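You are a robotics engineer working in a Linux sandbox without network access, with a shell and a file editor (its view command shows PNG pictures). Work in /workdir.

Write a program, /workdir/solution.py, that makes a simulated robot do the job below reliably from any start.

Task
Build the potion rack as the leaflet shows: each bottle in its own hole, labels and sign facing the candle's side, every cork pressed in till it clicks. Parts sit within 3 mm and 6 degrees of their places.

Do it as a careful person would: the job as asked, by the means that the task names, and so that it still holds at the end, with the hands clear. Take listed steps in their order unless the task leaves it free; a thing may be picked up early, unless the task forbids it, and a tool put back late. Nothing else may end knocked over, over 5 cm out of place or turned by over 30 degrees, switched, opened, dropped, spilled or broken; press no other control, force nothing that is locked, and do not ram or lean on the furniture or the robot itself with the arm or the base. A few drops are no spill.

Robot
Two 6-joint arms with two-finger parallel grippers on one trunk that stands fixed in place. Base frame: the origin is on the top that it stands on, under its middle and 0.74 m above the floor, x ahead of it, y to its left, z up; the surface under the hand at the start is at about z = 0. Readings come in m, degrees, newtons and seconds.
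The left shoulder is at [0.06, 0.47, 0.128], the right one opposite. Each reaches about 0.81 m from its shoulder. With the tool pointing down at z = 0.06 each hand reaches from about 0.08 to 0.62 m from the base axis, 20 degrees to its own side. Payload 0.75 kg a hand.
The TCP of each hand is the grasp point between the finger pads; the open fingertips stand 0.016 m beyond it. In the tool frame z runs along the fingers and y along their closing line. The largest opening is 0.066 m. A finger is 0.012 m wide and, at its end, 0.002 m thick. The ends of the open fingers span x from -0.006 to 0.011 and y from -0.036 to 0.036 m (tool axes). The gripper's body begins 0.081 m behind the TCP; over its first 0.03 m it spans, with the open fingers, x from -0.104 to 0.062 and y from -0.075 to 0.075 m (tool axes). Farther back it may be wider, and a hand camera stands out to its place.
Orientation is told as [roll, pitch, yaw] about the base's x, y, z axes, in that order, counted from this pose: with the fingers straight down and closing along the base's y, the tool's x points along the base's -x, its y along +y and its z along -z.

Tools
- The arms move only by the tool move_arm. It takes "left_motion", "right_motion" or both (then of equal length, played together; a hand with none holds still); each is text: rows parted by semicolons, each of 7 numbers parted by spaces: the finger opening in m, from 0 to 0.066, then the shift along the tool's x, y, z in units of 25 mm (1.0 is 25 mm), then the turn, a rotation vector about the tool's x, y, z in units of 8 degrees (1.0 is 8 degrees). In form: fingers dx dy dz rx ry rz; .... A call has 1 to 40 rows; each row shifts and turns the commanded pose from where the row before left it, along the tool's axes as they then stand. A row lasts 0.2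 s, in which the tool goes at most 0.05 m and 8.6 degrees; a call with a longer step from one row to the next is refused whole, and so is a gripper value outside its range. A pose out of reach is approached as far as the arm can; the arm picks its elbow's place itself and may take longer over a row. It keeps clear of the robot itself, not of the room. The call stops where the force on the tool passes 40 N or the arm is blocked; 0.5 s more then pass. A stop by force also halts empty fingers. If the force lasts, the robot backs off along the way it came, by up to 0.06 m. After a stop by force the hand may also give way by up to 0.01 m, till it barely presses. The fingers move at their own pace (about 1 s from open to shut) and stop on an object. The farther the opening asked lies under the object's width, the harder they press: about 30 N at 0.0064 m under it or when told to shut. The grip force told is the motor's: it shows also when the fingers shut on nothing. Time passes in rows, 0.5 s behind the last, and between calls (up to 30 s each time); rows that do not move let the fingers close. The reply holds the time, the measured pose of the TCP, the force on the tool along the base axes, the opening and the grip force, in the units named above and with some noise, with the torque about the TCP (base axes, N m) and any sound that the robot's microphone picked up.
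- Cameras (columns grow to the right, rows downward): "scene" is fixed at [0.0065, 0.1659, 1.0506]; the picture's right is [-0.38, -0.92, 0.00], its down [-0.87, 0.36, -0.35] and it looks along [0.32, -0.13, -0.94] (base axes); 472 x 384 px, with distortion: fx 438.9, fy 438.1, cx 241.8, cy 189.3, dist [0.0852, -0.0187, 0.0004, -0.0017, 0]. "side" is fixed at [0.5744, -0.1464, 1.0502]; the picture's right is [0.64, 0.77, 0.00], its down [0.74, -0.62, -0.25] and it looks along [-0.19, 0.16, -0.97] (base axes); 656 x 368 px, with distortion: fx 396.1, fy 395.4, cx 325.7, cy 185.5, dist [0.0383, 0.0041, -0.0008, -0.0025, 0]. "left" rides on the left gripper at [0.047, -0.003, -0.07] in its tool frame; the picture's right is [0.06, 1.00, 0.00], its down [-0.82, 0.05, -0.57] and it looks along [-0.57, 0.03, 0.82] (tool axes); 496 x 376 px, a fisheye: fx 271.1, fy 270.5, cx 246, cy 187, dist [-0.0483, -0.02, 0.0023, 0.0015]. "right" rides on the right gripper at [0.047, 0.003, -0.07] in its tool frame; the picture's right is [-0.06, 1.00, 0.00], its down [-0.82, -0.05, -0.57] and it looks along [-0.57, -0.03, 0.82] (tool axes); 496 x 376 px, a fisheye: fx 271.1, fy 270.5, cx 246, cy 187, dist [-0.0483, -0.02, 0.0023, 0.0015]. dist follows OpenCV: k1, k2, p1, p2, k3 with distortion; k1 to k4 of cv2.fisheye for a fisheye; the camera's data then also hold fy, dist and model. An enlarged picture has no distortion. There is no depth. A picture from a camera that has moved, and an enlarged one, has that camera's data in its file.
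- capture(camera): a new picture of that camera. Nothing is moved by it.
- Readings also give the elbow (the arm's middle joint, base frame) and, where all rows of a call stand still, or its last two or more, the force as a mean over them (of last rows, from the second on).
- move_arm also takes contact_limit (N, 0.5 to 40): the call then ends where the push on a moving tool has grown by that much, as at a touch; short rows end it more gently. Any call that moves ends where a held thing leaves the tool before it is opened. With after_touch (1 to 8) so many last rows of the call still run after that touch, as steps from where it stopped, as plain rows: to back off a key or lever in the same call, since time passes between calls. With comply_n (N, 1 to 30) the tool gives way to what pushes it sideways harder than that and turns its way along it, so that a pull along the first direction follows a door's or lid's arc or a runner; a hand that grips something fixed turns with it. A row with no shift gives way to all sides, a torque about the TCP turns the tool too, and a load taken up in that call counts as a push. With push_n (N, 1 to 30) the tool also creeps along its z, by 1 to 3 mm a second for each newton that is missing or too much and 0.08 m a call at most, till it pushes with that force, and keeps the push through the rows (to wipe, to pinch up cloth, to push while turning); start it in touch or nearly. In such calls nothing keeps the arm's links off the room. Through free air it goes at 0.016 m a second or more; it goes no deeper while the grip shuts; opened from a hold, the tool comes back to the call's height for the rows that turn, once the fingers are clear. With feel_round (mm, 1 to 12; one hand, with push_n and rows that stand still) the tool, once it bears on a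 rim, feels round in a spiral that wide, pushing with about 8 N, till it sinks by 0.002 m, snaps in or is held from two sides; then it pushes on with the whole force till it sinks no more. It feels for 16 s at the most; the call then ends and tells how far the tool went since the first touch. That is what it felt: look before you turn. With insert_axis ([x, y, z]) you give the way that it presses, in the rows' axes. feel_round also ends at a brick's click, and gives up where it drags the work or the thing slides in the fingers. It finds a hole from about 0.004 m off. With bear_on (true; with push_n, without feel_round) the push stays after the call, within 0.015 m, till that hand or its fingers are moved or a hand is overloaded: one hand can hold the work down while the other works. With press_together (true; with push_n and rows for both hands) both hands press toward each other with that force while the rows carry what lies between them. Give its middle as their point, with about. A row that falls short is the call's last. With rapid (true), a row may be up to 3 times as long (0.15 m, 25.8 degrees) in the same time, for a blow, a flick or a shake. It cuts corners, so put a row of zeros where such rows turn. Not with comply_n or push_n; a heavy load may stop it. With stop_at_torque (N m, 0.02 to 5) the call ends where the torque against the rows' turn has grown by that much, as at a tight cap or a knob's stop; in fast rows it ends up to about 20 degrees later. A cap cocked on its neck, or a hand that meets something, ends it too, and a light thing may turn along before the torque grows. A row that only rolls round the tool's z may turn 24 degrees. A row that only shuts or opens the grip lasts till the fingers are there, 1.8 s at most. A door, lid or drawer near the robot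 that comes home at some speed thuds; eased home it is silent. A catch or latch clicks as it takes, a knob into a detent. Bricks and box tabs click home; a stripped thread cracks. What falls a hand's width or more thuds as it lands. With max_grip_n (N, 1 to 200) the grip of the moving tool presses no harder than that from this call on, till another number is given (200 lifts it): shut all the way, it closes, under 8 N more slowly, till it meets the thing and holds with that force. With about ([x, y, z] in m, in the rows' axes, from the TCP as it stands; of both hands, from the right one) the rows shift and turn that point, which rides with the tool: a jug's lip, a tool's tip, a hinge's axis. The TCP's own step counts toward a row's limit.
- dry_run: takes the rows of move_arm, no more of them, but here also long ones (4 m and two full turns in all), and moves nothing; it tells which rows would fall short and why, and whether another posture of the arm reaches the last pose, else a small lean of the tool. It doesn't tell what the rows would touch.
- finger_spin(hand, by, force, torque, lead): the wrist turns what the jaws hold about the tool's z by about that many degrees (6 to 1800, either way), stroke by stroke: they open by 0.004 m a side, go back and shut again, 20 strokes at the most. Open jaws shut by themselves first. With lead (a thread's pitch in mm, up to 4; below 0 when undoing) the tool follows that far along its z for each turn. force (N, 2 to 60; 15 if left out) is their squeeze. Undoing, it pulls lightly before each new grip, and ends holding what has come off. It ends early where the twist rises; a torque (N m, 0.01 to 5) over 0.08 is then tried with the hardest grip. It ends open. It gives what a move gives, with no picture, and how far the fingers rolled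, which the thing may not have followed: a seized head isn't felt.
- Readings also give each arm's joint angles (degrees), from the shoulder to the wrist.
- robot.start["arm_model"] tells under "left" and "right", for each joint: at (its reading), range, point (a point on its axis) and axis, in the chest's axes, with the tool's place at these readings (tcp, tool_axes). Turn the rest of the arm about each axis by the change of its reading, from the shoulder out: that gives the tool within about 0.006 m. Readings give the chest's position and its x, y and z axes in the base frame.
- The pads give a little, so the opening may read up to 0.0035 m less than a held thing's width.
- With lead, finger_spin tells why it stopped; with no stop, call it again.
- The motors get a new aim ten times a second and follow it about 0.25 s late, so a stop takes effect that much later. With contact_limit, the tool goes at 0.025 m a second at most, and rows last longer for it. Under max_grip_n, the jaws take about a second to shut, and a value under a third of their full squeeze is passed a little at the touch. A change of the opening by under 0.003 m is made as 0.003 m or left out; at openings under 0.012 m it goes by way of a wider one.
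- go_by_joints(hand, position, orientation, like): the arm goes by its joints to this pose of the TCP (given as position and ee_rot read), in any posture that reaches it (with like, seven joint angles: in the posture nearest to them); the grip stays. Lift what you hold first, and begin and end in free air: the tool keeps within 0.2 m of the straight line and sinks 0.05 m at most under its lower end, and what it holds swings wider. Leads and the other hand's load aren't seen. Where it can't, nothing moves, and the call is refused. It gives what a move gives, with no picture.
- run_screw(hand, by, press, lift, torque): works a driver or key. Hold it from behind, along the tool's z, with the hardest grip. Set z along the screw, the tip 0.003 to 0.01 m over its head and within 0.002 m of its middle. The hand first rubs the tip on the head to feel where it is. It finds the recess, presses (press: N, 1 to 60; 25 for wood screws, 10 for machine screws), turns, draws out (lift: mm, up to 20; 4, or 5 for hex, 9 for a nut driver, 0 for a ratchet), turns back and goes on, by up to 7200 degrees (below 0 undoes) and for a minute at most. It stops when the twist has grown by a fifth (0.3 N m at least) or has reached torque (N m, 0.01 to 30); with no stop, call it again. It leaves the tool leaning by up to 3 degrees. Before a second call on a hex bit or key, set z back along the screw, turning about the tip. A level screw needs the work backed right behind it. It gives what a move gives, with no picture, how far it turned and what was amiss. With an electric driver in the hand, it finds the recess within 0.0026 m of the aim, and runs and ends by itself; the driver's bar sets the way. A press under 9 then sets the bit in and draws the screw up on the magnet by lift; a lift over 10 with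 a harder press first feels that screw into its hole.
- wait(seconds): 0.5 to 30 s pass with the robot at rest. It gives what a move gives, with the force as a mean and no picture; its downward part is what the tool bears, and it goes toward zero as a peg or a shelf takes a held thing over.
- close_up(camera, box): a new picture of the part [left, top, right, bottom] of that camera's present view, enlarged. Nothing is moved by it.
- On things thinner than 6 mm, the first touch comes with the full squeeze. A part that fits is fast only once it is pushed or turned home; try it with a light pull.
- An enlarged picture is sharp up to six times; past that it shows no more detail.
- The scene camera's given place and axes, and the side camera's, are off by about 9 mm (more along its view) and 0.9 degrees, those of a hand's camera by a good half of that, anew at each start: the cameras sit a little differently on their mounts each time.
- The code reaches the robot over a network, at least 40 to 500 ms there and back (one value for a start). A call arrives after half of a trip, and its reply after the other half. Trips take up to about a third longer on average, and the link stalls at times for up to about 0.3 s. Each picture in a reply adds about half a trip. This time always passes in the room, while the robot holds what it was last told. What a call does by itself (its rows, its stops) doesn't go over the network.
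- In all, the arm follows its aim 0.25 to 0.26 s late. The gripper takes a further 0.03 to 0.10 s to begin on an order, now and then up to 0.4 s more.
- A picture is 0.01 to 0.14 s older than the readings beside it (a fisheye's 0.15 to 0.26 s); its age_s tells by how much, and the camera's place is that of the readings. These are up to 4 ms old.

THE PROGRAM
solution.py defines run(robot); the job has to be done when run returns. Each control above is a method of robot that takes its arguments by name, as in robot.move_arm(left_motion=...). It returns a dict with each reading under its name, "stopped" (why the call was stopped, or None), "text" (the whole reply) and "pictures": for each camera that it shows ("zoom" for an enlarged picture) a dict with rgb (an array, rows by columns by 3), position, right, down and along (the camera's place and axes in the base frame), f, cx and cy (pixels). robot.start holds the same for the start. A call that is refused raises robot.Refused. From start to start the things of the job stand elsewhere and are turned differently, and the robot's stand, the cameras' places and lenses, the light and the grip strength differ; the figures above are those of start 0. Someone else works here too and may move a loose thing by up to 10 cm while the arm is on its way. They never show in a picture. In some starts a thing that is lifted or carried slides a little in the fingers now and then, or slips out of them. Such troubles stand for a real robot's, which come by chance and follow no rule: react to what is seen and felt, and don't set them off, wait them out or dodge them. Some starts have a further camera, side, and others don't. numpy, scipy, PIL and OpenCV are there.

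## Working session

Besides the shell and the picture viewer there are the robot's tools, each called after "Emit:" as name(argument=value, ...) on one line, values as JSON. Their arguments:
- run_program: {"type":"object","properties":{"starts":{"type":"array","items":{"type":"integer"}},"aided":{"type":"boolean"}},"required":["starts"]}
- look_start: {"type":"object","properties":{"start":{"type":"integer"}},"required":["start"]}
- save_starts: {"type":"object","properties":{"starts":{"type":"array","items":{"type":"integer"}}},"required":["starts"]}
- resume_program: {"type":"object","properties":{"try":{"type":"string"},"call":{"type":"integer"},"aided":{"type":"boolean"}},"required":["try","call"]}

Start 0 reads:
clock: 0.0
left_position: [0.3289, 0.1326, 0.2208]
left_ee_rot: [0.5, 0.3, 0.0]
left_contact_force: [-0.6, 0.1, 0.2]
left_wrist_torque: [-0.01, -0.03, 0.0]
left_opening: 0.066
left_gripper_force: 0.0
left_joint angles: [51.5, 14.7, 0.0, 71.9, 0.0, 93.9, 51.4]
left_elbow: [0.143, 0.3651, 0.4031]
right_position: [0.3244, -0.1425, 0.2208]
right_ee_rot: [-0.6, 0.4, 0.1]
right_contact_force: [0.8, 0.7, 0.7]
right_wrist_torque: [0.01, 0.04, -0.04]
right_opening: 0.066
right_gripper_force: 0.1
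right_joint angles: [51.1, 12.7, 0.0, 74.9, 0.0, 93.2, 51.0]
right_elbow: [0.1378, -0.3739, 0.4081]
chest position: [-0.0, -0.0001, 0.1283]
chest axes: [[1.0, 0.0, 0.0], [0.0, 1.0, 0.0], [0.0, 0.0, 1.0]]
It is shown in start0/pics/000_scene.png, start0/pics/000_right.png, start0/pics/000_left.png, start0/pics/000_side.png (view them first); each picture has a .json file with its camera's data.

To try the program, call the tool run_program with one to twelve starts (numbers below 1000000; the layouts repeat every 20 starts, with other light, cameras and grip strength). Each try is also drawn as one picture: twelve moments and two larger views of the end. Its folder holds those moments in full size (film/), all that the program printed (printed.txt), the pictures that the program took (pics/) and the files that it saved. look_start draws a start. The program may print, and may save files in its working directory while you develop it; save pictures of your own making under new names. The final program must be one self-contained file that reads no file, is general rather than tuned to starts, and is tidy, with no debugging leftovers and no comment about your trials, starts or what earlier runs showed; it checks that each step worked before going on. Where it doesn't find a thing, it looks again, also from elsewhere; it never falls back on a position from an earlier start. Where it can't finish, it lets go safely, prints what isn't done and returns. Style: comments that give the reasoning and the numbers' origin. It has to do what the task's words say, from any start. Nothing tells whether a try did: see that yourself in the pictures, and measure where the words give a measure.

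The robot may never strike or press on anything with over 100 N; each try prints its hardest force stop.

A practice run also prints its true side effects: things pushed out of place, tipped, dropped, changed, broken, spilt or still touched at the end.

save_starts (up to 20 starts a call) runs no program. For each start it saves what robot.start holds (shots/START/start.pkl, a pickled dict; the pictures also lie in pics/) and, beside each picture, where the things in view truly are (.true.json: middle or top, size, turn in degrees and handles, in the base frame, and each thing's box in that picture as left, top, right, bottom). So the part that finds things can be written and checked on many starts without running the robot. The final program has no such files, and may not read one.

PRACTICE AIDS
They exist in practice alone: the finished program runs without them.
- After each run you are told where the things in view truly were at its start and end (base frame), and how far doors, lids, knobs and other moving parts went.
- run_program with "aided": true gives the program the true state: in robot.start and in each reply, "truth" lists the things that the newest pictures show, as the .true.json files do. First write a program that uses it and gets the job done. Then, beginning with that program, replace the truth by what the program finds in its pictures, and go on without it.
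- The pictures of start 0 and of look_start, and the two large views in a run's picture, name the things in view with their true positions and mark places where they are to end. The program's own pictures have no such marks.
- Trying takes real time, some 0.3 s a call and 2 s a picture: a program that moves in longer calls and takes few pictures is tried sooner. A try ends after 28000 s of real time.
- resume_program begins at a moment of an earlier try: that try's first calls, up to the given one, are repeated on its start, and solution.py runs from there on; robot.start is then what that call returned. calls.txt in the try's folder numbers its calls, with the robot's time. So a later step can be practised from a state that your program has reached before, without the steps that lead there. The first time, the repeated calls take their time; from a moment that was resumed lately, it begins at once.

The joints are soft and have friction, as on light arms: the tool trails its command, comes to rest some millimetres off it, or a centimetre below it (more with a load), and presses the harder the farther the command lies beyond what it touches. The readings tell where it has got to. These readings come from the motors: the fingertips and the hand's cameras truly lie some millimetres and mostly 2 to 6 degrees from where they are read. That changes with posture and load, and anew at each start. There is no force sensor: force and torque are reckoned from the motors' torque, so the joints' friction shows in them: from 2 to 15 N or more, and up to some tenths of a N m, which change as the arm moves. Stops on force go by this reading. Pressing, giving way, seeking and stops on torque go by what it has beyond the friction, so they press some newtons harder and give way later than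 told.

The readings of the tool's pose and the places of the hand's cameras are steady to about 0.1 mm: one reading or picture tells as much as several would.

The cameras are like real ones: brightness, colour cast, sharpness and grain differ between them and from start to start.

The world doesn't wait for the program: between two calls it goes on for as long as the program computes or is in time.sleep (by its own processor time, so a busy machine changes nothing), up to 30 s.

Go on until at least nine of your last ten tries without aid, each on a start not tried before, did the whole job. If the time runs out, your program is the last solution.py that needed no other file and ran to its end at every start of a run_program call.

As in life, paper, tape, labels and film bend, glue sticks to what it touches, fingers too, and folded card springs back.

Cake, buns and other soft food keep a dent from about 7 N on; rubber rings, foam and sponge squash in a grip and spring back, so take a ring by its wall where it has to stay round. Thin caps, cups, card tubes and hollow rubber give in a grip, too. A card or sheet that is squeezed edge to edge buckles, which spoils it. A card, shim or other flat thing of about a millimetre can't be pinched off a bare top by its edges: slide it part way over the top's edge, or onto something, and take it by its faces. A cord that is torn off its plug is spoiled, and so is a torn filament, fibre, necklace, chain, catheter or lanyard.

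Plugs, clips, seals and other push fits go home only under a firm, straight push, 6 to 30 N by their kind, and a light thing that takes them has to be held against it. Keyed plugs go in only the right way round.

```bash
cd /workdir; ls -laR . | head -50; cat start0/pics/*.json; nproc; free -g; python3 -c "import numpy, scipy, cv2, PIL; print(numpy.__version__, scipy.__version__, cv2.__version__, PIL.__version__)"; python3 --version; pip list 2>/dev/null
```

```text
.:
total 16
drwxr-xr-x  4 agent agent 4096 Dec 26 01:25 .
drwxr-xr-x 22 root  root  4096 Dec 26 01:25 ..
drwxr-xr-x  2 agent agent 4096 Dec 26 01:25 pics
drwxr-xr-x  3 agent agent 4096 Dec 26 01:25 start0

./pics:
total 8
drwxr-xr-x 2 agent agent 4096 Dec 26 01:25 .
drwxr-xr-x 4 agent agent 4096 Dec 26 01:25 ..

./start0:
total 12
drwxr-xr-x 3 agent agent 4096 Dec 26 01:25 .
drwxr-xr-x 4 agent agent 4096 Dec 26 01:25 ..
drwxr-xr-x 2 agent agent 4096 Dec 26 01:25 pics

./start0/pics:
total 1252
drwxr-xr-x 2 agent agent   4096 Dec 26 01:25 .
drwxr-xr-x 3 agent agent   4096 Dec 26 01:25 ..
-rw-r--r-- 1 agent agent    271 Jan  1  1970 000_left.json
-rw-r--r-- 1 agent agent 268789 Jan  1  1970 000_left.png
-rw-r--r-- 1 agent agent    274 Jan  1  1970 000_right.json
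-rw-r--r-- 1 agent agent 282926 Jan  1  1970 000_right.png
-rw-r--r-- 1 agent agent    277 Jan  1  1970 000_scene.json
-rw-r--r-- 1 agent agent 272005 Jan  1  1970 000_scene.png
-rw-r--r-- 1 agent agent    275 Jan  1  1970 000_side.json
-rw-r--r-- 1 agent agent 425648 Jan  1  1970 000_side.png
{"position": [0.2806, 0.1292, 0.2908], "right": [-0.0577, 0.9983, 0.0096], "down": [0.8196, 0.0419, 0.5714], "along": [0.57, 0.0408, -0.8206], "f": 271.1, "cx": 246.0, "cy": 187.0, "fy": 270.5, "dist": [-0.0483, -0.02, 0.0023, 0.0015], "model": "fisheye", "age_s": 0.206}{"position": [0.2774, -0.1388, 0.2918], "right": [0.0599, 0.9981, -0.0096], "down": [0.8205, -0.0438, 0.57], "along": [0.5684, -0.0421, -0.8217], "f": 271.1, "cx": 246.0, "cy": 187.0, "fy": 270.5, "dist": [-0.0483, -0.02, 0.0023, 0.0015], "model": "fisheye", "age_s": 0.258}{"position": [0.0065, 0.1659, 1.0506], "right": [-0.3838, -0.9234, 0.0], "down": [-0.8657, 0.3598, -0.348], "along": [0.3214, -0.1336, -0.9375], "f": 438.9, "cx": 241.8, "cy": 189.3, "fy": 438.1, "dist": [0.0852, -0.0187, 0.0004, -0.0017, 0], "model": "radial", "age_s": 0.046}{"position": [0.5744, -0.1464, 1.0502], "right": [0.6428, 0.766, 0.0], "down": [0.7422, -0.6228, -0.2472], "along": [-0.1894, 0.1589, -0.969], "f": 396.1, "cx": 325.7, "cy": 185.5, "fy": 395.4, "dist": [0.0383, 0.0041, -0.0008, -0.0025, 0], "model": "radial", "age_s": 0.033}2
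               total        used        free      shared  buff/cache   available
Mem:               3           0           3           0           0           3
Swap:              0           0           0
2.3.5 1.16.1 4.12.0 12.3.0
Python 3.13.15
```

View /workdir/start0/pics/000_scene.png

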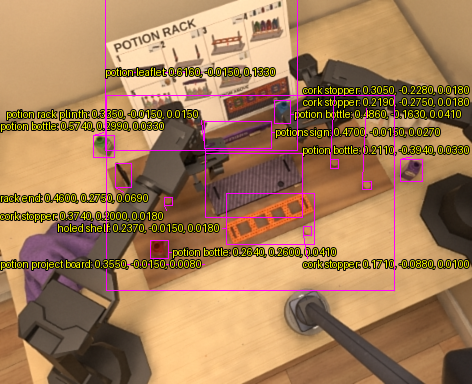

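View /workdir/start0/pics/000_side.png

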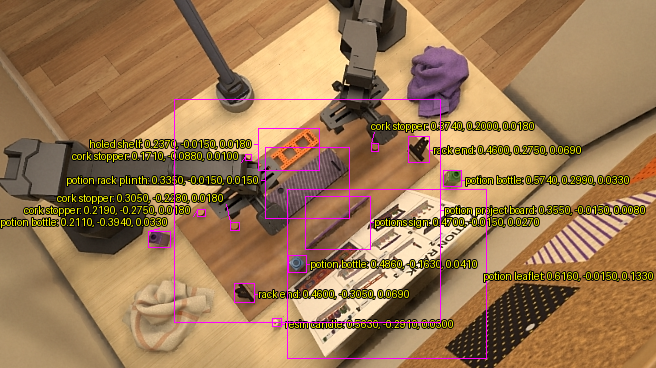

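View /workdir/start0/pics/000_left.png

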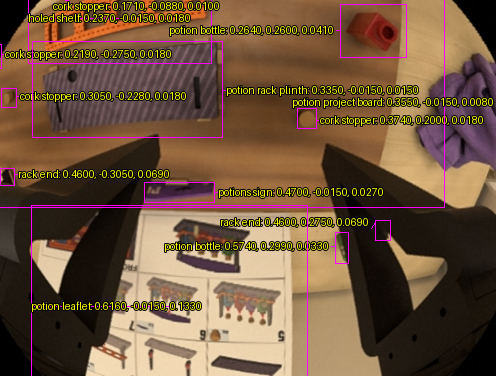

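View /workdir/start0/pics/000_right.png

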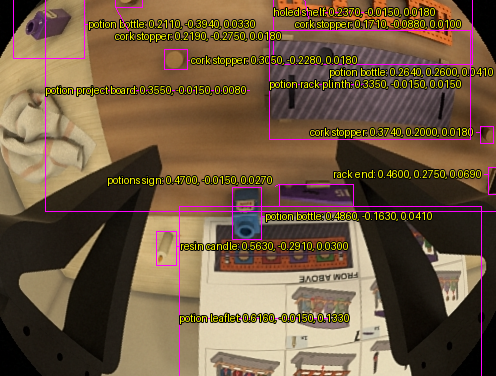

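Emit:
save_starts(starts=[0,1,2,3,4,5,6,7,8,9,10,11,12,13,14,15,16,17,18,19])

```text
shots/0: start.pkl, pics/000_scene.true.json, pics/000_right.true.json, pics/000_left.true.json, pics/000_side.true.json
shots/1: start.pkl, pics/000_scene.true.json, pics/000_right.true.json, pics/000_left.true.json, pics/000_side.true.json
shots/2: start.pkl, pics/000_scene.true.json, pics/000_right.true.json, pics/000_left.true.json, pics/000_side.true.json
shots/3: start.pkl, pics/000_scene.true.json, pics/000_right.true.json, pics/000_left.true.json, pics/000_side.true.json
shots/4: start.pkl, pics/000_scene.true.json, pics/000_right.true.json, pics/000_left.true.json, pics/000_side.true.json
shots/5: start.pkl, pics/000_scene.true.json, pics/000_right.true.json, pics/000_left.true.json, pics/000_side.true.json
shots/6: start.pkl, pics/000_scene.true.json, pics/000_right.true.json, pics/000_left.true.json, pics/000_side.true.json
shots/7: start.pkl, pics/000_scene.true.json, pics/000_right.true.json, pics/000_left.true.json, pics/000_side.true.json
shots/8: start.pkl, pics/000_scene.true.json, pics/000_right.true.json, pics/000_left.true.json, pics/000_side.true.json
shots/9: start.pkl, pics/000_scene.true.json, pics/000_right.true.json, pics/000_left.true.json, pics/000_side.true.json
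shots/10: start.pkl, pics/000_scene.true.json, pics/000_right.true.json, pics/000_left.true.json, pics/000_side.true.json
shots/11: start.pkl, pics/000_scene.true.json, pics/000_right.true.json, pics/000_left.true.json, pics/000_side.true.json
shots/12: start.pkl, pics/000_scene.true.json, pics/000_right.true.json, pics/000_left.true.json, pics/000_side.true.json
shots/13: start.pkl, pics/000_scene.true.json, pics/000_right.true.json, pics/000_left.true.json, pics/000_side.true.json
shots/14: start.pkl, pics/000_scene.true.json, pics/000_right.true.json, pics/000_left.true.json, pics/000_side.true.json
shots/15: start.pkl, pics/000_scene.true.json, pics/000_right.true.json, pics/000_left.true.json, pics/000_side.true.json
shots/16: start.pkl, pics/000_scene.true.json, pics/000_right.true.json, pics/000_left.true.json, pics/000_side.true.json
shots/17: start.pkl, pics/000_scene.true.json, pics/000_right.true.json, pics/000_left.true.json, pics/000_side.true.json
shots/18: start.pkl, pics/000_scene.true.json, pics/000_right.true.json, pics/000_left.true.json, pics/000_side.true.json
shots/19: start.pkl, pics/000_scene.true.json, pics/000_right.true.json, pics/000_left.true.json, pics/000_side.true.json
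```

Emit:
look_start(start=1)

```text
clock: 0.0
left_position: [0.3671, 0.2615, 0.2478]
left_ee_rot: [0.4, 0.6, -0.1]
left_contact_force: [-0.7, -0.3, -0.2]
left_wrist_torque: [0.02, -0.01, -0.04]
left_opening: 0.066
left_gripper_force: 0.2
left_joint angles: [34.1, 2.9, 0.0, 82.7, 0.0, 95.1, 34.0]
left_elbow: [0.1222, 0.428, 0.4252]
right_position: [0.2732, -0.0979, 0.2676]
right_ee_rot: [-0.6, 0.4, 0.1]
right_contact_force: [-0.3, -0.1, -0.4]
right_wrist_torque: [-0.02, 0.0, 0.01]
right_opening: 0.066
right_gripper_force: 0.0
right_joint angles: [60.2, 15.8, 0.0, 61.4, 0.0, 103.6, 60.0]
right_elbow: [0.129, -0.35, 0.4011]
chest position: [0.0, -0.0001, 0.1281]
chest axes: [[1.0, 0.0, 0.0], [0.0, 1.0, 0.0], [0.0, 0.0, 1.0]]
pictures: runs/002_start1/pics/000_scene.png, runs/002_start1/pics/000_right.png, runs/002_start1/pics/000_left.png, runs/002_start1/pics/000_side.png
```

```bash
cd /workdir; ls -R shots/0 runs; cat shots/0/pics/000_scene.true.json; echo; cat shots/0/pics/000_side.true.json; python3 -c "
import pickle
d=pickle.load(open('shots/0/start.pkl','rb'))
for k,v in d.items():
    if k=='pictures':
        for c,p in v.items(): print(c,{a:(b if a!='rgb' else b.shape) for a,b in p.items()})
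    else: print(k,':',v)
"
```

```text
runs:
002_start1

runs/002_start1:
pics

runs/002_start1/pics:
000_left.json
000_left.png
000_right.json
000_right.png
000_scene.json
000_scene.png
000_side.json
000_side.png

shots/0:
pics
start.pkl

shots/0/pics:
000_left.json
000_left.png
000_left.true.json
000_right.json
000_right.png
000_right.true.json
000_scene.json
000_scene.png
000_scene.true.json
000_side.json
000_side.png
000_side.true.json
{"time_s": 0.0, "things": [{"name": "rack end", "centre": [0.46, 0.275, 0.069], "size": [0.006, 0.054, 0.123], "yaw": -90.0, "tilt": 0, "foot_top_z": [0.008, 0.131], "box": [115, 163, 131, 187]}, {"name": "rack end", "centre": [0.46, -0.305, 0.069], "size": [0.006, 0.054, 0.123], "yaw": -90.0, "tilt": 0, "foot_top_z": [0.008, 0.131]}, {"name": "holed shelf", "centre": [0.237, -0.015, 0.018], "size": [0.216, 0.054, 0.004], "yaw": -90.0, "tilt": 0, "foot_top_z": [0.016, 0.02], "box": [226, 193, 314, 244]}, {"name": "potion bottle", "centre": [0.574, 0.299, 0.033], "size": [0.03, 0.03, 0.066], "yaw": -45.0, "tilt": 0, "foot_top_z": [0.0, 0.066], "box": [93, 135, 114, 157]}, {"name": "potion bottle", "centre": [0.211, -0.394, 0.033], "size": [0.03, 0.03, 0.066], "yaw": -139.0, "tilt": 0, "foot_top_z": [0.0, 0.066], "box": [400, 159, 422, 181]}, {"name": "potion bottle", "centre": [0.264, 0.26, 0.041], "size": [0.03, 0.03, 0.066], "yaw": 153.0, "tilt": 0, "foot_top_z": [0.008, 0.074], "box": [150, 240, 168, 258]}, {"name": "potion bottle", "centre": [0.486, -0.163, 0.041], "size": [0.03, 0.03, 0.066], "yaw": -86.0, "tilt": 0, "foot_top_z": [0.008, 0.074], "box": [274, 100, 290, 123]}, {"name": "potions sign", "centre": [0.47, -0.015, 0.027], "size": [0.216, 0.004, 0.038], "yaw": -90.0, "tilt": 0, "foot_top_z": [0.008, 0.046], "box": [204,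 121, 271, 148]}, {"name": "resin candle", "centre": [0.563, -0.291, 0.03], "size": [0.016, 0.016, 0.06], "yaw": 22.0, "tilt": 0, "foot_top_z": [0.0, 0.06]}, {"name": "cork stopper", "centre": [0.171, -0.088, 0.01], "size": [0.019, 0.019, 0.019], "yaw": 13.0, "tilt": 0, "foot_top_z": [0.0, 0.019], "box": [303, 226, 311, 235]}, {"name": "cork stopper", "centre": [0.219, -0.275, 0.018], "size": [0.019, 0.019, 0.019], "yaw": 14.0, "tilt": 0, "foot_top_z": [0.008, 0.027], "box": [362, 181, 371, 189]}, {"name": "cork stopper", "centre": [0.374, 0.2, 0.018], "size": [0.019, 0.019, 0.019], "yaw": 121.0, "tilt": 0, "foot_top_z": [0.008, 0.027], "box": [164, 197, 172, 205]}, {"name": "cork stopper", "centre": [0.305, -0.228, 0.018], "size": [0.019, 0.019, 0.019], "yaw": 58.0, "tilt": 0, "foot_top_z": [0.008, 0.027], "box": [330, 159, 338, 168]}, {"name": "potion rack plinth", "centre": [0.335, -0.015, 0.015], "size": [0.236, 0.084, 0.013], "yaw": -90.0, "tilt": 0, "foot_top_z": [0.008, 0.021], "box": [205, 153, 302, 217]}, {"name": "potion project board", "centre": [0.355, -0.015, 0.008], "size": [0.66, 0.33, 0.016], "yaw": -90.0, "tilt": 0, "foot_top_z": [0.0, 0.016], "box": [106, 95, 394, 290]}, {"name": "potion leaflet", "centre": [0.616, -0.015, 0.133], "size": [0.42, 0.193, 0.265], "yaw": -90.0, "tilt": 0, "foot_top_z": [0.0, 0.265], "box": [105, -8, 297, 150]}]}
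{"time_s": 0.0, "things": [{"name": "rack end", "centre": [0.46, 0.275, 0.069], "size": [0.006, 0.054, 0.123], "yaw": -90.0, "tilt": 0, "foot_top_z": [0.008, 0.131], "box": [408, 136, 429, 162]}, {"name": "rack end", "centre": [0.46, -0.305, 0.069], "size": [0.006, 0.054, 0.123], "yaw": -90.0, "tilt": 0, "foot_top_z": [0.008, 0.131], "box": [234, 283, 254, 302]}, {"name": "holed shelf", "centre": [0.237, -0.015, 0.018], "size": [0.216, 0.054, 0.004], "yaw": -90.0, "tilt": 0, "foot_top_z": [0.016, 0.02], "box": [258, 128, 319, 170]}, {"name": "potion bottle", "centre": [0.574, 0.299, 0.033], "size": [0.03, 0.03, 0.066], "yaw": -45.0, "tilt": 0, "foot_top_z": [0.0, 0.066], "box": [443, 170, 461, 186]}, {"name": "potion bottle", "centre": [0.211, -0.394, 0.033], "size": [0.03, 0.03, 0.066], "yaw": -139.0, "tilt": 0, "foot_top_z": [0.0, 0.066], "box": [148, 231, 170, 247]}, {"name": "potion bottle", "centre": [0.264, 0.26, 0.041], "size": [0.03, 0.03, 0.066], "yaw": 153.0, "tilt": 0, "foot_top_z": [0.008, 0.074]}, {"name": "potion bottle", "centre": [0.486, -0.163, 0.041], "size": [0.03, 0.03, 0.066], "yaw": -86.0, "tilt": 0, "foot_top_z": [0.008, 0.074], "box": [288, 255, 306, 272]}, {"name": "potions sign", "centre": [0.47, -0.015, 0.027], "size": [0.216, 0.004, 0.038], "yaw": -90.0, "tilt": 0, "foot_top_z": [0.008, 0.046], "box": [305, 196, 370, 249]}, {"name": "resin candle", "centre": [0.563, -0.291, 0.03], "size": [0.016, 0.016, 0.06], "yaw": 22.0, "tilt": 0, "foot_top_z": [0.0, 0.06], "box": [272, 318, 281, 326]}, {"name": "cork stopper", "centre": [0.171, -0.088, 0.01], "size": [0.019, 0.019, 0.019], "yaw": 13.0, "tilt": 0, "foot_top_z": [0.0, 0.019], "box": [245, 154, 251, 160]}, {"name": "cork stopper", "centre": [0.219, -0.275, 0.018], "size": [0.019, 0.019, 0.019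], "yaw": 14.0, "tilt": 0, "foot_top_z": [0.008, 0.027], "box": [197, 209, 205, 216]}, {"name": "cork stopper", "centre": [0.374, 0.2, 0.018], "size": [0.019, 0.019, 0.019], "yaw": 121.0, "tilt": 0, "foot_top_z": [0.008, 0.027], "box": [371, 143, 378, 151]}, {"name": "cork stopper", "centre": [0.305, -0.228, 0.018], "size": [0.019, 0.019, 0.019], "yaw": 58.0, "tilt": 0, "foot_top_z": [0.008, 0.027], "box": [230, 222, 239, 230]}, {"name": "potion rack plinth", "centre": [0.335, -0.015, 0.015], "size": [0.236, 0.084, 0.013], "yaw": -90.0, "tilt": 0, "foot_top_z": [0.008, 0.021], "box": [265, 147, 349, 218]}, {"name": "potion project board", "centre": [0.355, -0.015, 0.008], "size": [0.66, 0.33, 0.016], "yaw": -90.0, "tilt": 0, "foot_top_z": [0.0, 0.016], "box": [174, 99, 440, 322]}, {"name": "potion leaflet", "centre": [0.616, -0.015, 0.133], "size": [0.42, 0.193, 0.265], "yaw": -90.0, "tilt": 0, "foot_top_z": [0.0, 0.265], "box": [287, 189, 486, 358]}]}stopped : None
text : clock: 0.0
left_position: [0.3289, 0.1326, 0.2208]
left_ee_rot: [0.5, 0.3, 0.0]
left_contact_force: [-0.6, 0.1, 0.2]
left_wrist_torque: [-0.01, -0.03, 0.0]
left_opening: 0.066
left_gripper_force: 0.0
left_joint angles: [51.5, 14.7, 0.0, 71.9, 0.0, 93.9, 51.4]
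left_elbow: [0.143, 0.3651, 0.4031]
right_position: [0.3244, -0.1425, 0.2208]
right_ee_rot: [-0.6, 0.4, 0.1]
right_contact_force: [0.8, 0.7, 0.7]
right_wrist_torque: [0.01, 0.04, -0.04]
right_opening: 0.066
right_gripper_force: 0.1
right_joint angles: [51.1, 12.7, 0.0, 74.9, 0.0, 93.2, 51.0]
right_elbow: [0.1378, -0.3739, 0.4081]
chest position: [-0.0, -0.0001, 0.1283]
chest axes: [[1.0, 0.0, 0.0], [0.0, 1.0, 0.0], [0.0, 0.0, 1.0]]
clock : 0.0
left_position : [0.3289, 0.1326, 0.2208]
left_ee_rot : [0.5, 0.3, 0.0]
left_contact_force : [-0.6, 0.1, 0.2]
left_wrist_torque : [-0.01, -0.03, 0.0]
left_opening : 0.066
left_gripper_force : 0.0
left_joint angles : [51.5, 14.7, 0.0, 71.9, 0.0, 93.9, 51.4]
left_elbow : [0.143, 0.3651, 0.4031]
right_position : [0.3244, -0.1425, 0.2208]
right_ee_rot : [-0.6, 0.4, 0.1]
right_contact_force : [0.8, 0.7, 0.7]
right_wrist_torque : [0.01, 0.04, -0.04]
right_opening : 0.066
right_gripper_force : 0.1
right_joint angles : [51.1, 12.7, 0.0, 74.9, 0.0, 93.2, 51.0]
right_elbow : [0.1378, -0.3739, 0.4081]
chest position : [-0.0, -0.0001, 0.1283]
chest axes : [[1.0, 0.0, 0.0], [0.0, 1.0, 0.0], [0.0, 0.0, 1.0]]
scene {'position': array([0.0065, 0.1659, 1.0506]), 'right': array([-0.3838, -0.9234,  0.    ]), 'down': array([-0.8657,  0.3598, -0.348 ]), 'along': array([ 0.3214, -0.1336, -0.9375]), 'f': 438.9, 'cx': 241.8, 'cy': 189.3, 'fy': 438.1, 'dist': array([ 0.0852, -0.0187,  0.0004, -0.0017,  0.    ]), 'model': 'radial', 'age_s': 0.046, 'rgb': (384, 472, 3)}
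right {'position': array([ 0.2774, -0.1388,  0.2918]), 'right': array([ 0.0599,  0.9981, -0.0096]), 'down': array([ 0.8205, -0.0438,  0.57  ]), 'along': array([ 0.5684, -0.0421, -0.8217]), 'f': 271.1, 'cx': 246.0, 'cy': 187.0, 'fy': 270.5, 'dist': array([-0.0483, -0.02  ,  0.0023,  0.0015]), 'model': 'fisheye', 'age_s': 0.258, 'rgb': (376, 496, 3)}
left {'position': array([0.2806, 0.1292, 0.2908]), 'right': array([-0.0577,  0.9983,  0.0096]), 'down': array([0.8196, 0.0419, 0.5714]), 'along': array([ 0.57  ,  0.0408, -0.8206]), 'f': 271.1, 'cx': 246.0, 'cy': 187.0, 'fy': 270.5, 'dist': array([-0.0483, -0.02  ,  0.0023,  0.0015]), 'model': 'fisheye', 'age_s': 0.206, 'rgb': (376, 496, 3)}
side {'position': array([ 0.5744, -0.1464,  1.0502]), 'right': array([0.6428, 0.766 , 0.    ]), 'down': array([ 0.7422, -0.6228, -0.2472]), 'along': array([-0.1894,  0.1589, -0.969 ]), 'f': 396.1, 'cx': 325.7, 'cy': 185.5, 'fy': 395.4, 'dist': array([ 0.0383,  0.0041, -0.0008, -0.0025,  0.    ]), 'model': 'radial', 'age_s': 0.033, 'rgb': (368, 656, 3)}
arm_model : {'left': {'at': [51.45, 14.74, 0.0, 71.92, -0.01, 93.95, 51.36], 'range': [[-175.0, 175.0], [-104.0, 70.0], [0.0, 0.0], [2.0, 178.0], [-175.0, 175.0], [-105.0, 126.0], [-175.0, 175.0]], 'point': [[0.06, 0.47, -0.048], [0.06, 0.47, 0.0], [0.06, 0.47, 0.0], [0.1434, 0.3653, 0.275], [0.2679, 0.2091, 0.2867], [0.3301, 0.131, 0.2925], [0.3294, 0.1319, 0.1878]], 'axis': [[0.0, 0.0, -1.0], [0.7821, 0.6231, 0.0], [0.0, 0.0, 0.0], [0.7821, 0.6231, 0.0], [-0.6221, 0.7808, -0.0583], [0.7821, 0.6231, 0.0001], [0.0065, -0.0084, 0.9999]], 'slides': [False, False, False, False, False, False, False], 'tcp': [0.3288, 0.1327, 0.0928], 'tool_axes': [[-1.0, 0.0009, 0.0058], [0.0009, 1.0, 0.0084], [-0.0058, 0.0084, -0.9999]]}, 'right': {'at': [51.09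, 12.66, 0.0, 74.9, -0.01, 93.18, 50.99], 'range': [[-175.0, 175.0], [-104.0, 70.0], [0.0, 0.0], [2.0, 178.0], [-175.0, 175.0], [-105.0, 126.0], [-175.0, 175.0]], 'point': [[0.06, -0.47, -0.048], [0.06, -0.47, 0.0], [0.06, -0.47, 0.0], [0.1378, -0.3736, 0.2797], [0.2633, -0.2182, 0.2882], [0.326, -0.1404, 0.2925], [0.3252, -0.1415, 0.1877]], 'axis': [[0.0, 0.0, 1.0], [-0.7781, 0.6281, 0.0], [0.0, 0.0, 0.0], [-0.7781, 0.6281, 0.0], [0.6275, 0.7774, 0.0426], [-0.7781, 0.6281, -0.0001], [-0.008, -0.01, -0.9999]], 'slides': [False, False, False, False, False, False, False], 'tcp': [0.3245, -0.1424, 0.0928], 'tool_axes': [[-1.0, -0.0009, 0.0072], [-0.001, 1.0, -0.01], [-0.0072, -0.01, -0.9999]]}}
```

View /workdir/runs/002_start1/pics/000_scene.png

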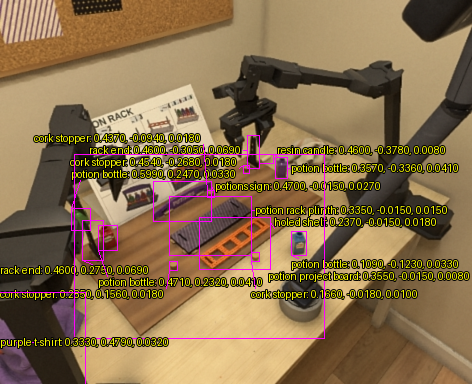

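```bash
cd /workdir; cat > summ.py <<'E'
import pickle, json, glob, numpy as np
from PIL import Image
for s in range(20):
    d=pickle.load(open(f'shots/{s}/start.pkl','rb'))
    th={}
    for f in glob.glob(f'shots/{s}/pics/*.true.json'):
        for t in json.load(open(f))['things']:
            th[(t['name'],tuple(t['centre']))]=t
    print('==',s,'L',d['left_position'],'R',d['right_position'],'chest',d['chest position'], 'sh', d['arm_model']['left']['point'][1],d['arm_model']['right']['point'][1])
    for c,p in d['pictures'].items():
        print('   cam',c,p['position'],p['along'],p['rgb'].shape,p['f'],p['cx'],p['cy'],p['dist'])
    for k in sorted(th):
        t=th[k]; print('    ',t['name'],t['centre'],t['size'],t['yaw'],t['tilt'],t['foot_top_z'], {a:b for a,b in t.items() if a not in('name','centre','size','yaw','tilt','foot_top_z','box')} or '')
E
python3 summ.py > summ.txt; head -150 summ.txt
```

```text
== 0 L [0.3289, 0.1326, 0.2208] R [0.3244, -0.1425, 0.2208] chest [-0.0, -0.0001, 0.1283] sh [0.06, 0.47, 0.0] [0.06, -0.47, 0.0]
   cam scene [0.0065 0.1659 1.0506] [ 0.3214 -0.1336 -0.9375] (384, 472, 3) 438.9 241.8 189.3 [ 0.0852 -0.0187  0.0004 -0.0017  0.    ]
   cam right [ 0.2774 -0.1388  0.2918] [ 0.5684 -0.0421 -0.8217] (376, 496, 3) 271.1 246.0 187.0 [-0.0483 -0.02    0.0023  0.0015]
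   cam left [0.2806 0.1292 0.2908] [ 0.57    0.0408 -0.8206] (376, 496, 3) 271.1 246.0 187.0 [-0.0483 -0.02    0.0023  0.0015]
   cam side [ 0.5744 -0.1464  1.0502] [-0.1894  0.1589 -0.969 ] (368, 656, 3) 396.1 325.7 185.5 [ 0.0383  0.0041 -0.0008 -0.0025  0.    ]
     cork stopper [0.171, -0.088, 0.01] [0.019, 0.019, 0.019] 13.0 0 [0.0, 0.019] 
     cork stopper [0.219, -0.275, 0.018] [0.019, 0.019, 0.019] 14.0 0 [0.008, 0.027] 
     cork stopper [0.305, -0.228, 0.018] [0.019, 0.019, 0.019] 58.0 0 [0.008, 0.027] 
     cork stopper [0.374, 0.2, 0.018] [0.019, 0.019, 0.019] 121.0 0 [0.008, 0.027] 
     holed shelf [0.237, -0.015, 0.018] [0.216, 0.054, 0.004] -90.0 0 [0.016, 0.02] 
     potion bottle [0.211, -0.394, 0.033] [0.03, 0.03, 0.066] -139.0 0 [0.0, 0.066] 
     potion bottle [0.264, 0.26, 0.041] [0.03, 0.03, 0.066] 153.0 0 [0.008, 0.074] 
     potion bottle [0.486, -0.163, 0.041] [0.03, 0.03, 0.066] -86.0 0 [0.008, 0.074] 
     potion bottle [0.574, 0.299, 0.033] [0.03, 0.03, 0.066] -45.0 0 [0.0, 0.066] 
     potion leaflet [0.616, -0.015, 0.133] [0.42, 0.193, 0.265] -90.0 0 [0.0, 0.265] 
     potion project board [0.355, -0.015, 0.008] [0.66, 0.33, 0.016] -90.0 0 [0.0, 0.016] 
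     potion rack plinth [0.335, -0.015, 0.015] [0.236, 0.084, 0.013] -90.0 0 [0.008, 0.021] 
     potions sign [0.47, -0.015, 0.027] [0.216, 0.004, 0.038] -90.0 0 [0.008, 0.046] 
     rack end [0.46, -0.305, 0.069] [0.006, 0.054, 0.123] -90.0 0 [0.008, 0.131] 
     rack end [0.46, 0.275, 0.069] [0.006, 0.054, 0.123] -90.0 0 [0.008, 0.131] 
     resin candle [0.563, -0.291, 0.03] [0.016, 0.016, 0.06] 22.0 0 [0.0, 0.06] 
== 1 L [0.3671, 0.2615, 0.2478] R [0.2732, -0.0979, 0.2676] chest [0.0, -0.0001, 0.1281] sh [0.06, 0.47, 0.0] [0.06, -0.47, 0.0]
   cam scene [-0.2665  0.4579  0.7687] [ 0.5646 -0.5221 -0.6392] (384, 472, 3) 376.8 241.8 189.3 [ 0.0852 -0.0187  0.0004 -0.0017  0.    ]
   cam right [ 0.2257 -0.0944  0.3386] [ 0.5691 -0.0417 -0.8212] (376, 496, 3) 271.1 246.0 187.0 [-0.0483 -0.02    0.0023  0.0015]
   cam left [0.3188 0.2588 0.3181] [ 0.566   0.0391 -0.8235] (376, 496, 3) 271.1 246.0 187.0 [-0.0483 -0.02    0.0023  0.0015]
   cam side [0.0642 0.0701 1.0918] [ 0.1788 -0.0502 -0.9826] (368, 656, 3) 382.2 325.7 185.5 [ 0.0383  0.0041 -0.0008 -0.0025  0.    ]
     cork stopper [0.166, -0.018, 0.01] [0.019, 0.019, 0.019] -148.0 0 [0.0, 0.019] 
     cork stopper [0.285, 0.156, 0.018] [0.019, 0.019, 0.019] -116.0 0 [0.008, 0.027] 
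     cork stopper [0.437, -0.094, 0.018] [0.019, 0.019, 0.019] 68.0 0 [0.008, 0.027] 
     cork stopper [0.454, -0.268, 0.018] [0.019, 0.019, 0.019] -97.0 0 [0.008, 0.027] 
     holed shelf [0.237, -0.015, 0.018] [0.216, 0.054, 0.004] -90.0 0 [0.016, 0.02] 
     potion bottle [0.109, -0.123, 0.033] [0.03, 0.03, 0.066] -124.0 0 [0.0, 0.066] 
     potion bottle [0.357, -0.336, 0.041] [0.03, 0.03, 0.066] 55.0 0 [0.008, 0.074] 
     potion bottle [0.471, 0.232, 0.041] [0.03, 0.03, 0.066] -99.0 0 [0.008, 0.074] 
     potion bottle [0.599, 0.247, 0.033] [0.03, 0.03, 0.066] 117.0 0 [0.0, 0.066] 
     potion project board [0.355, -0.015, 0.008] [0.66, 0.33, 0.016] -90.0 0 [0.0, 0.016] 
     potion rack plinth [0.335, -0.015, 0.015] [0.236, 0.084, 0.013] -90.0 0 [0.008, 0.021] 
     potions sign [0.47, -0.015, 0.027] [0.216, 0.004, 0.038] -90.0 0 [0.008, 0.046] Traceback (most recent call last):
  File "/workdir/summ.py", line 13, in <module>
    t=th[k]; print('    ',t['name'],t['centre'],t['size'],t['yaw'],t['tilt'],t['foot_top_z'], {a:b for a,b in t.items() if a not in('name','centre','size','yaw','tilt','foot_top_z','box')} or '')
                                                ~^^^^^^^^
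KeyError: 'size'
```

```bash
cd /workdir; python3 -c "
import pickle, numpy as np
from PIL import Image, ImageDraw
for part in range(2):
    W=Image.new('RGB',(472*4,384*3))
    for i,s in enumerate(range(part*10,part*10+10)):
        d=pickle.load(open(f'shots/{s}/start.pkl','rb'))
        im=Image.fromarray(d['pictures']['scene']['rgb']); ImageDraw.Draw(im).text((5,5),str(s)+' '+str(list(d['pictures'])),fill=(255,255,0))
        W.paste(im,((i%4)*472,(i//4)*384))
    W.save(f'pics/scenes{part}.png')
"
```

```text
(no output)
```

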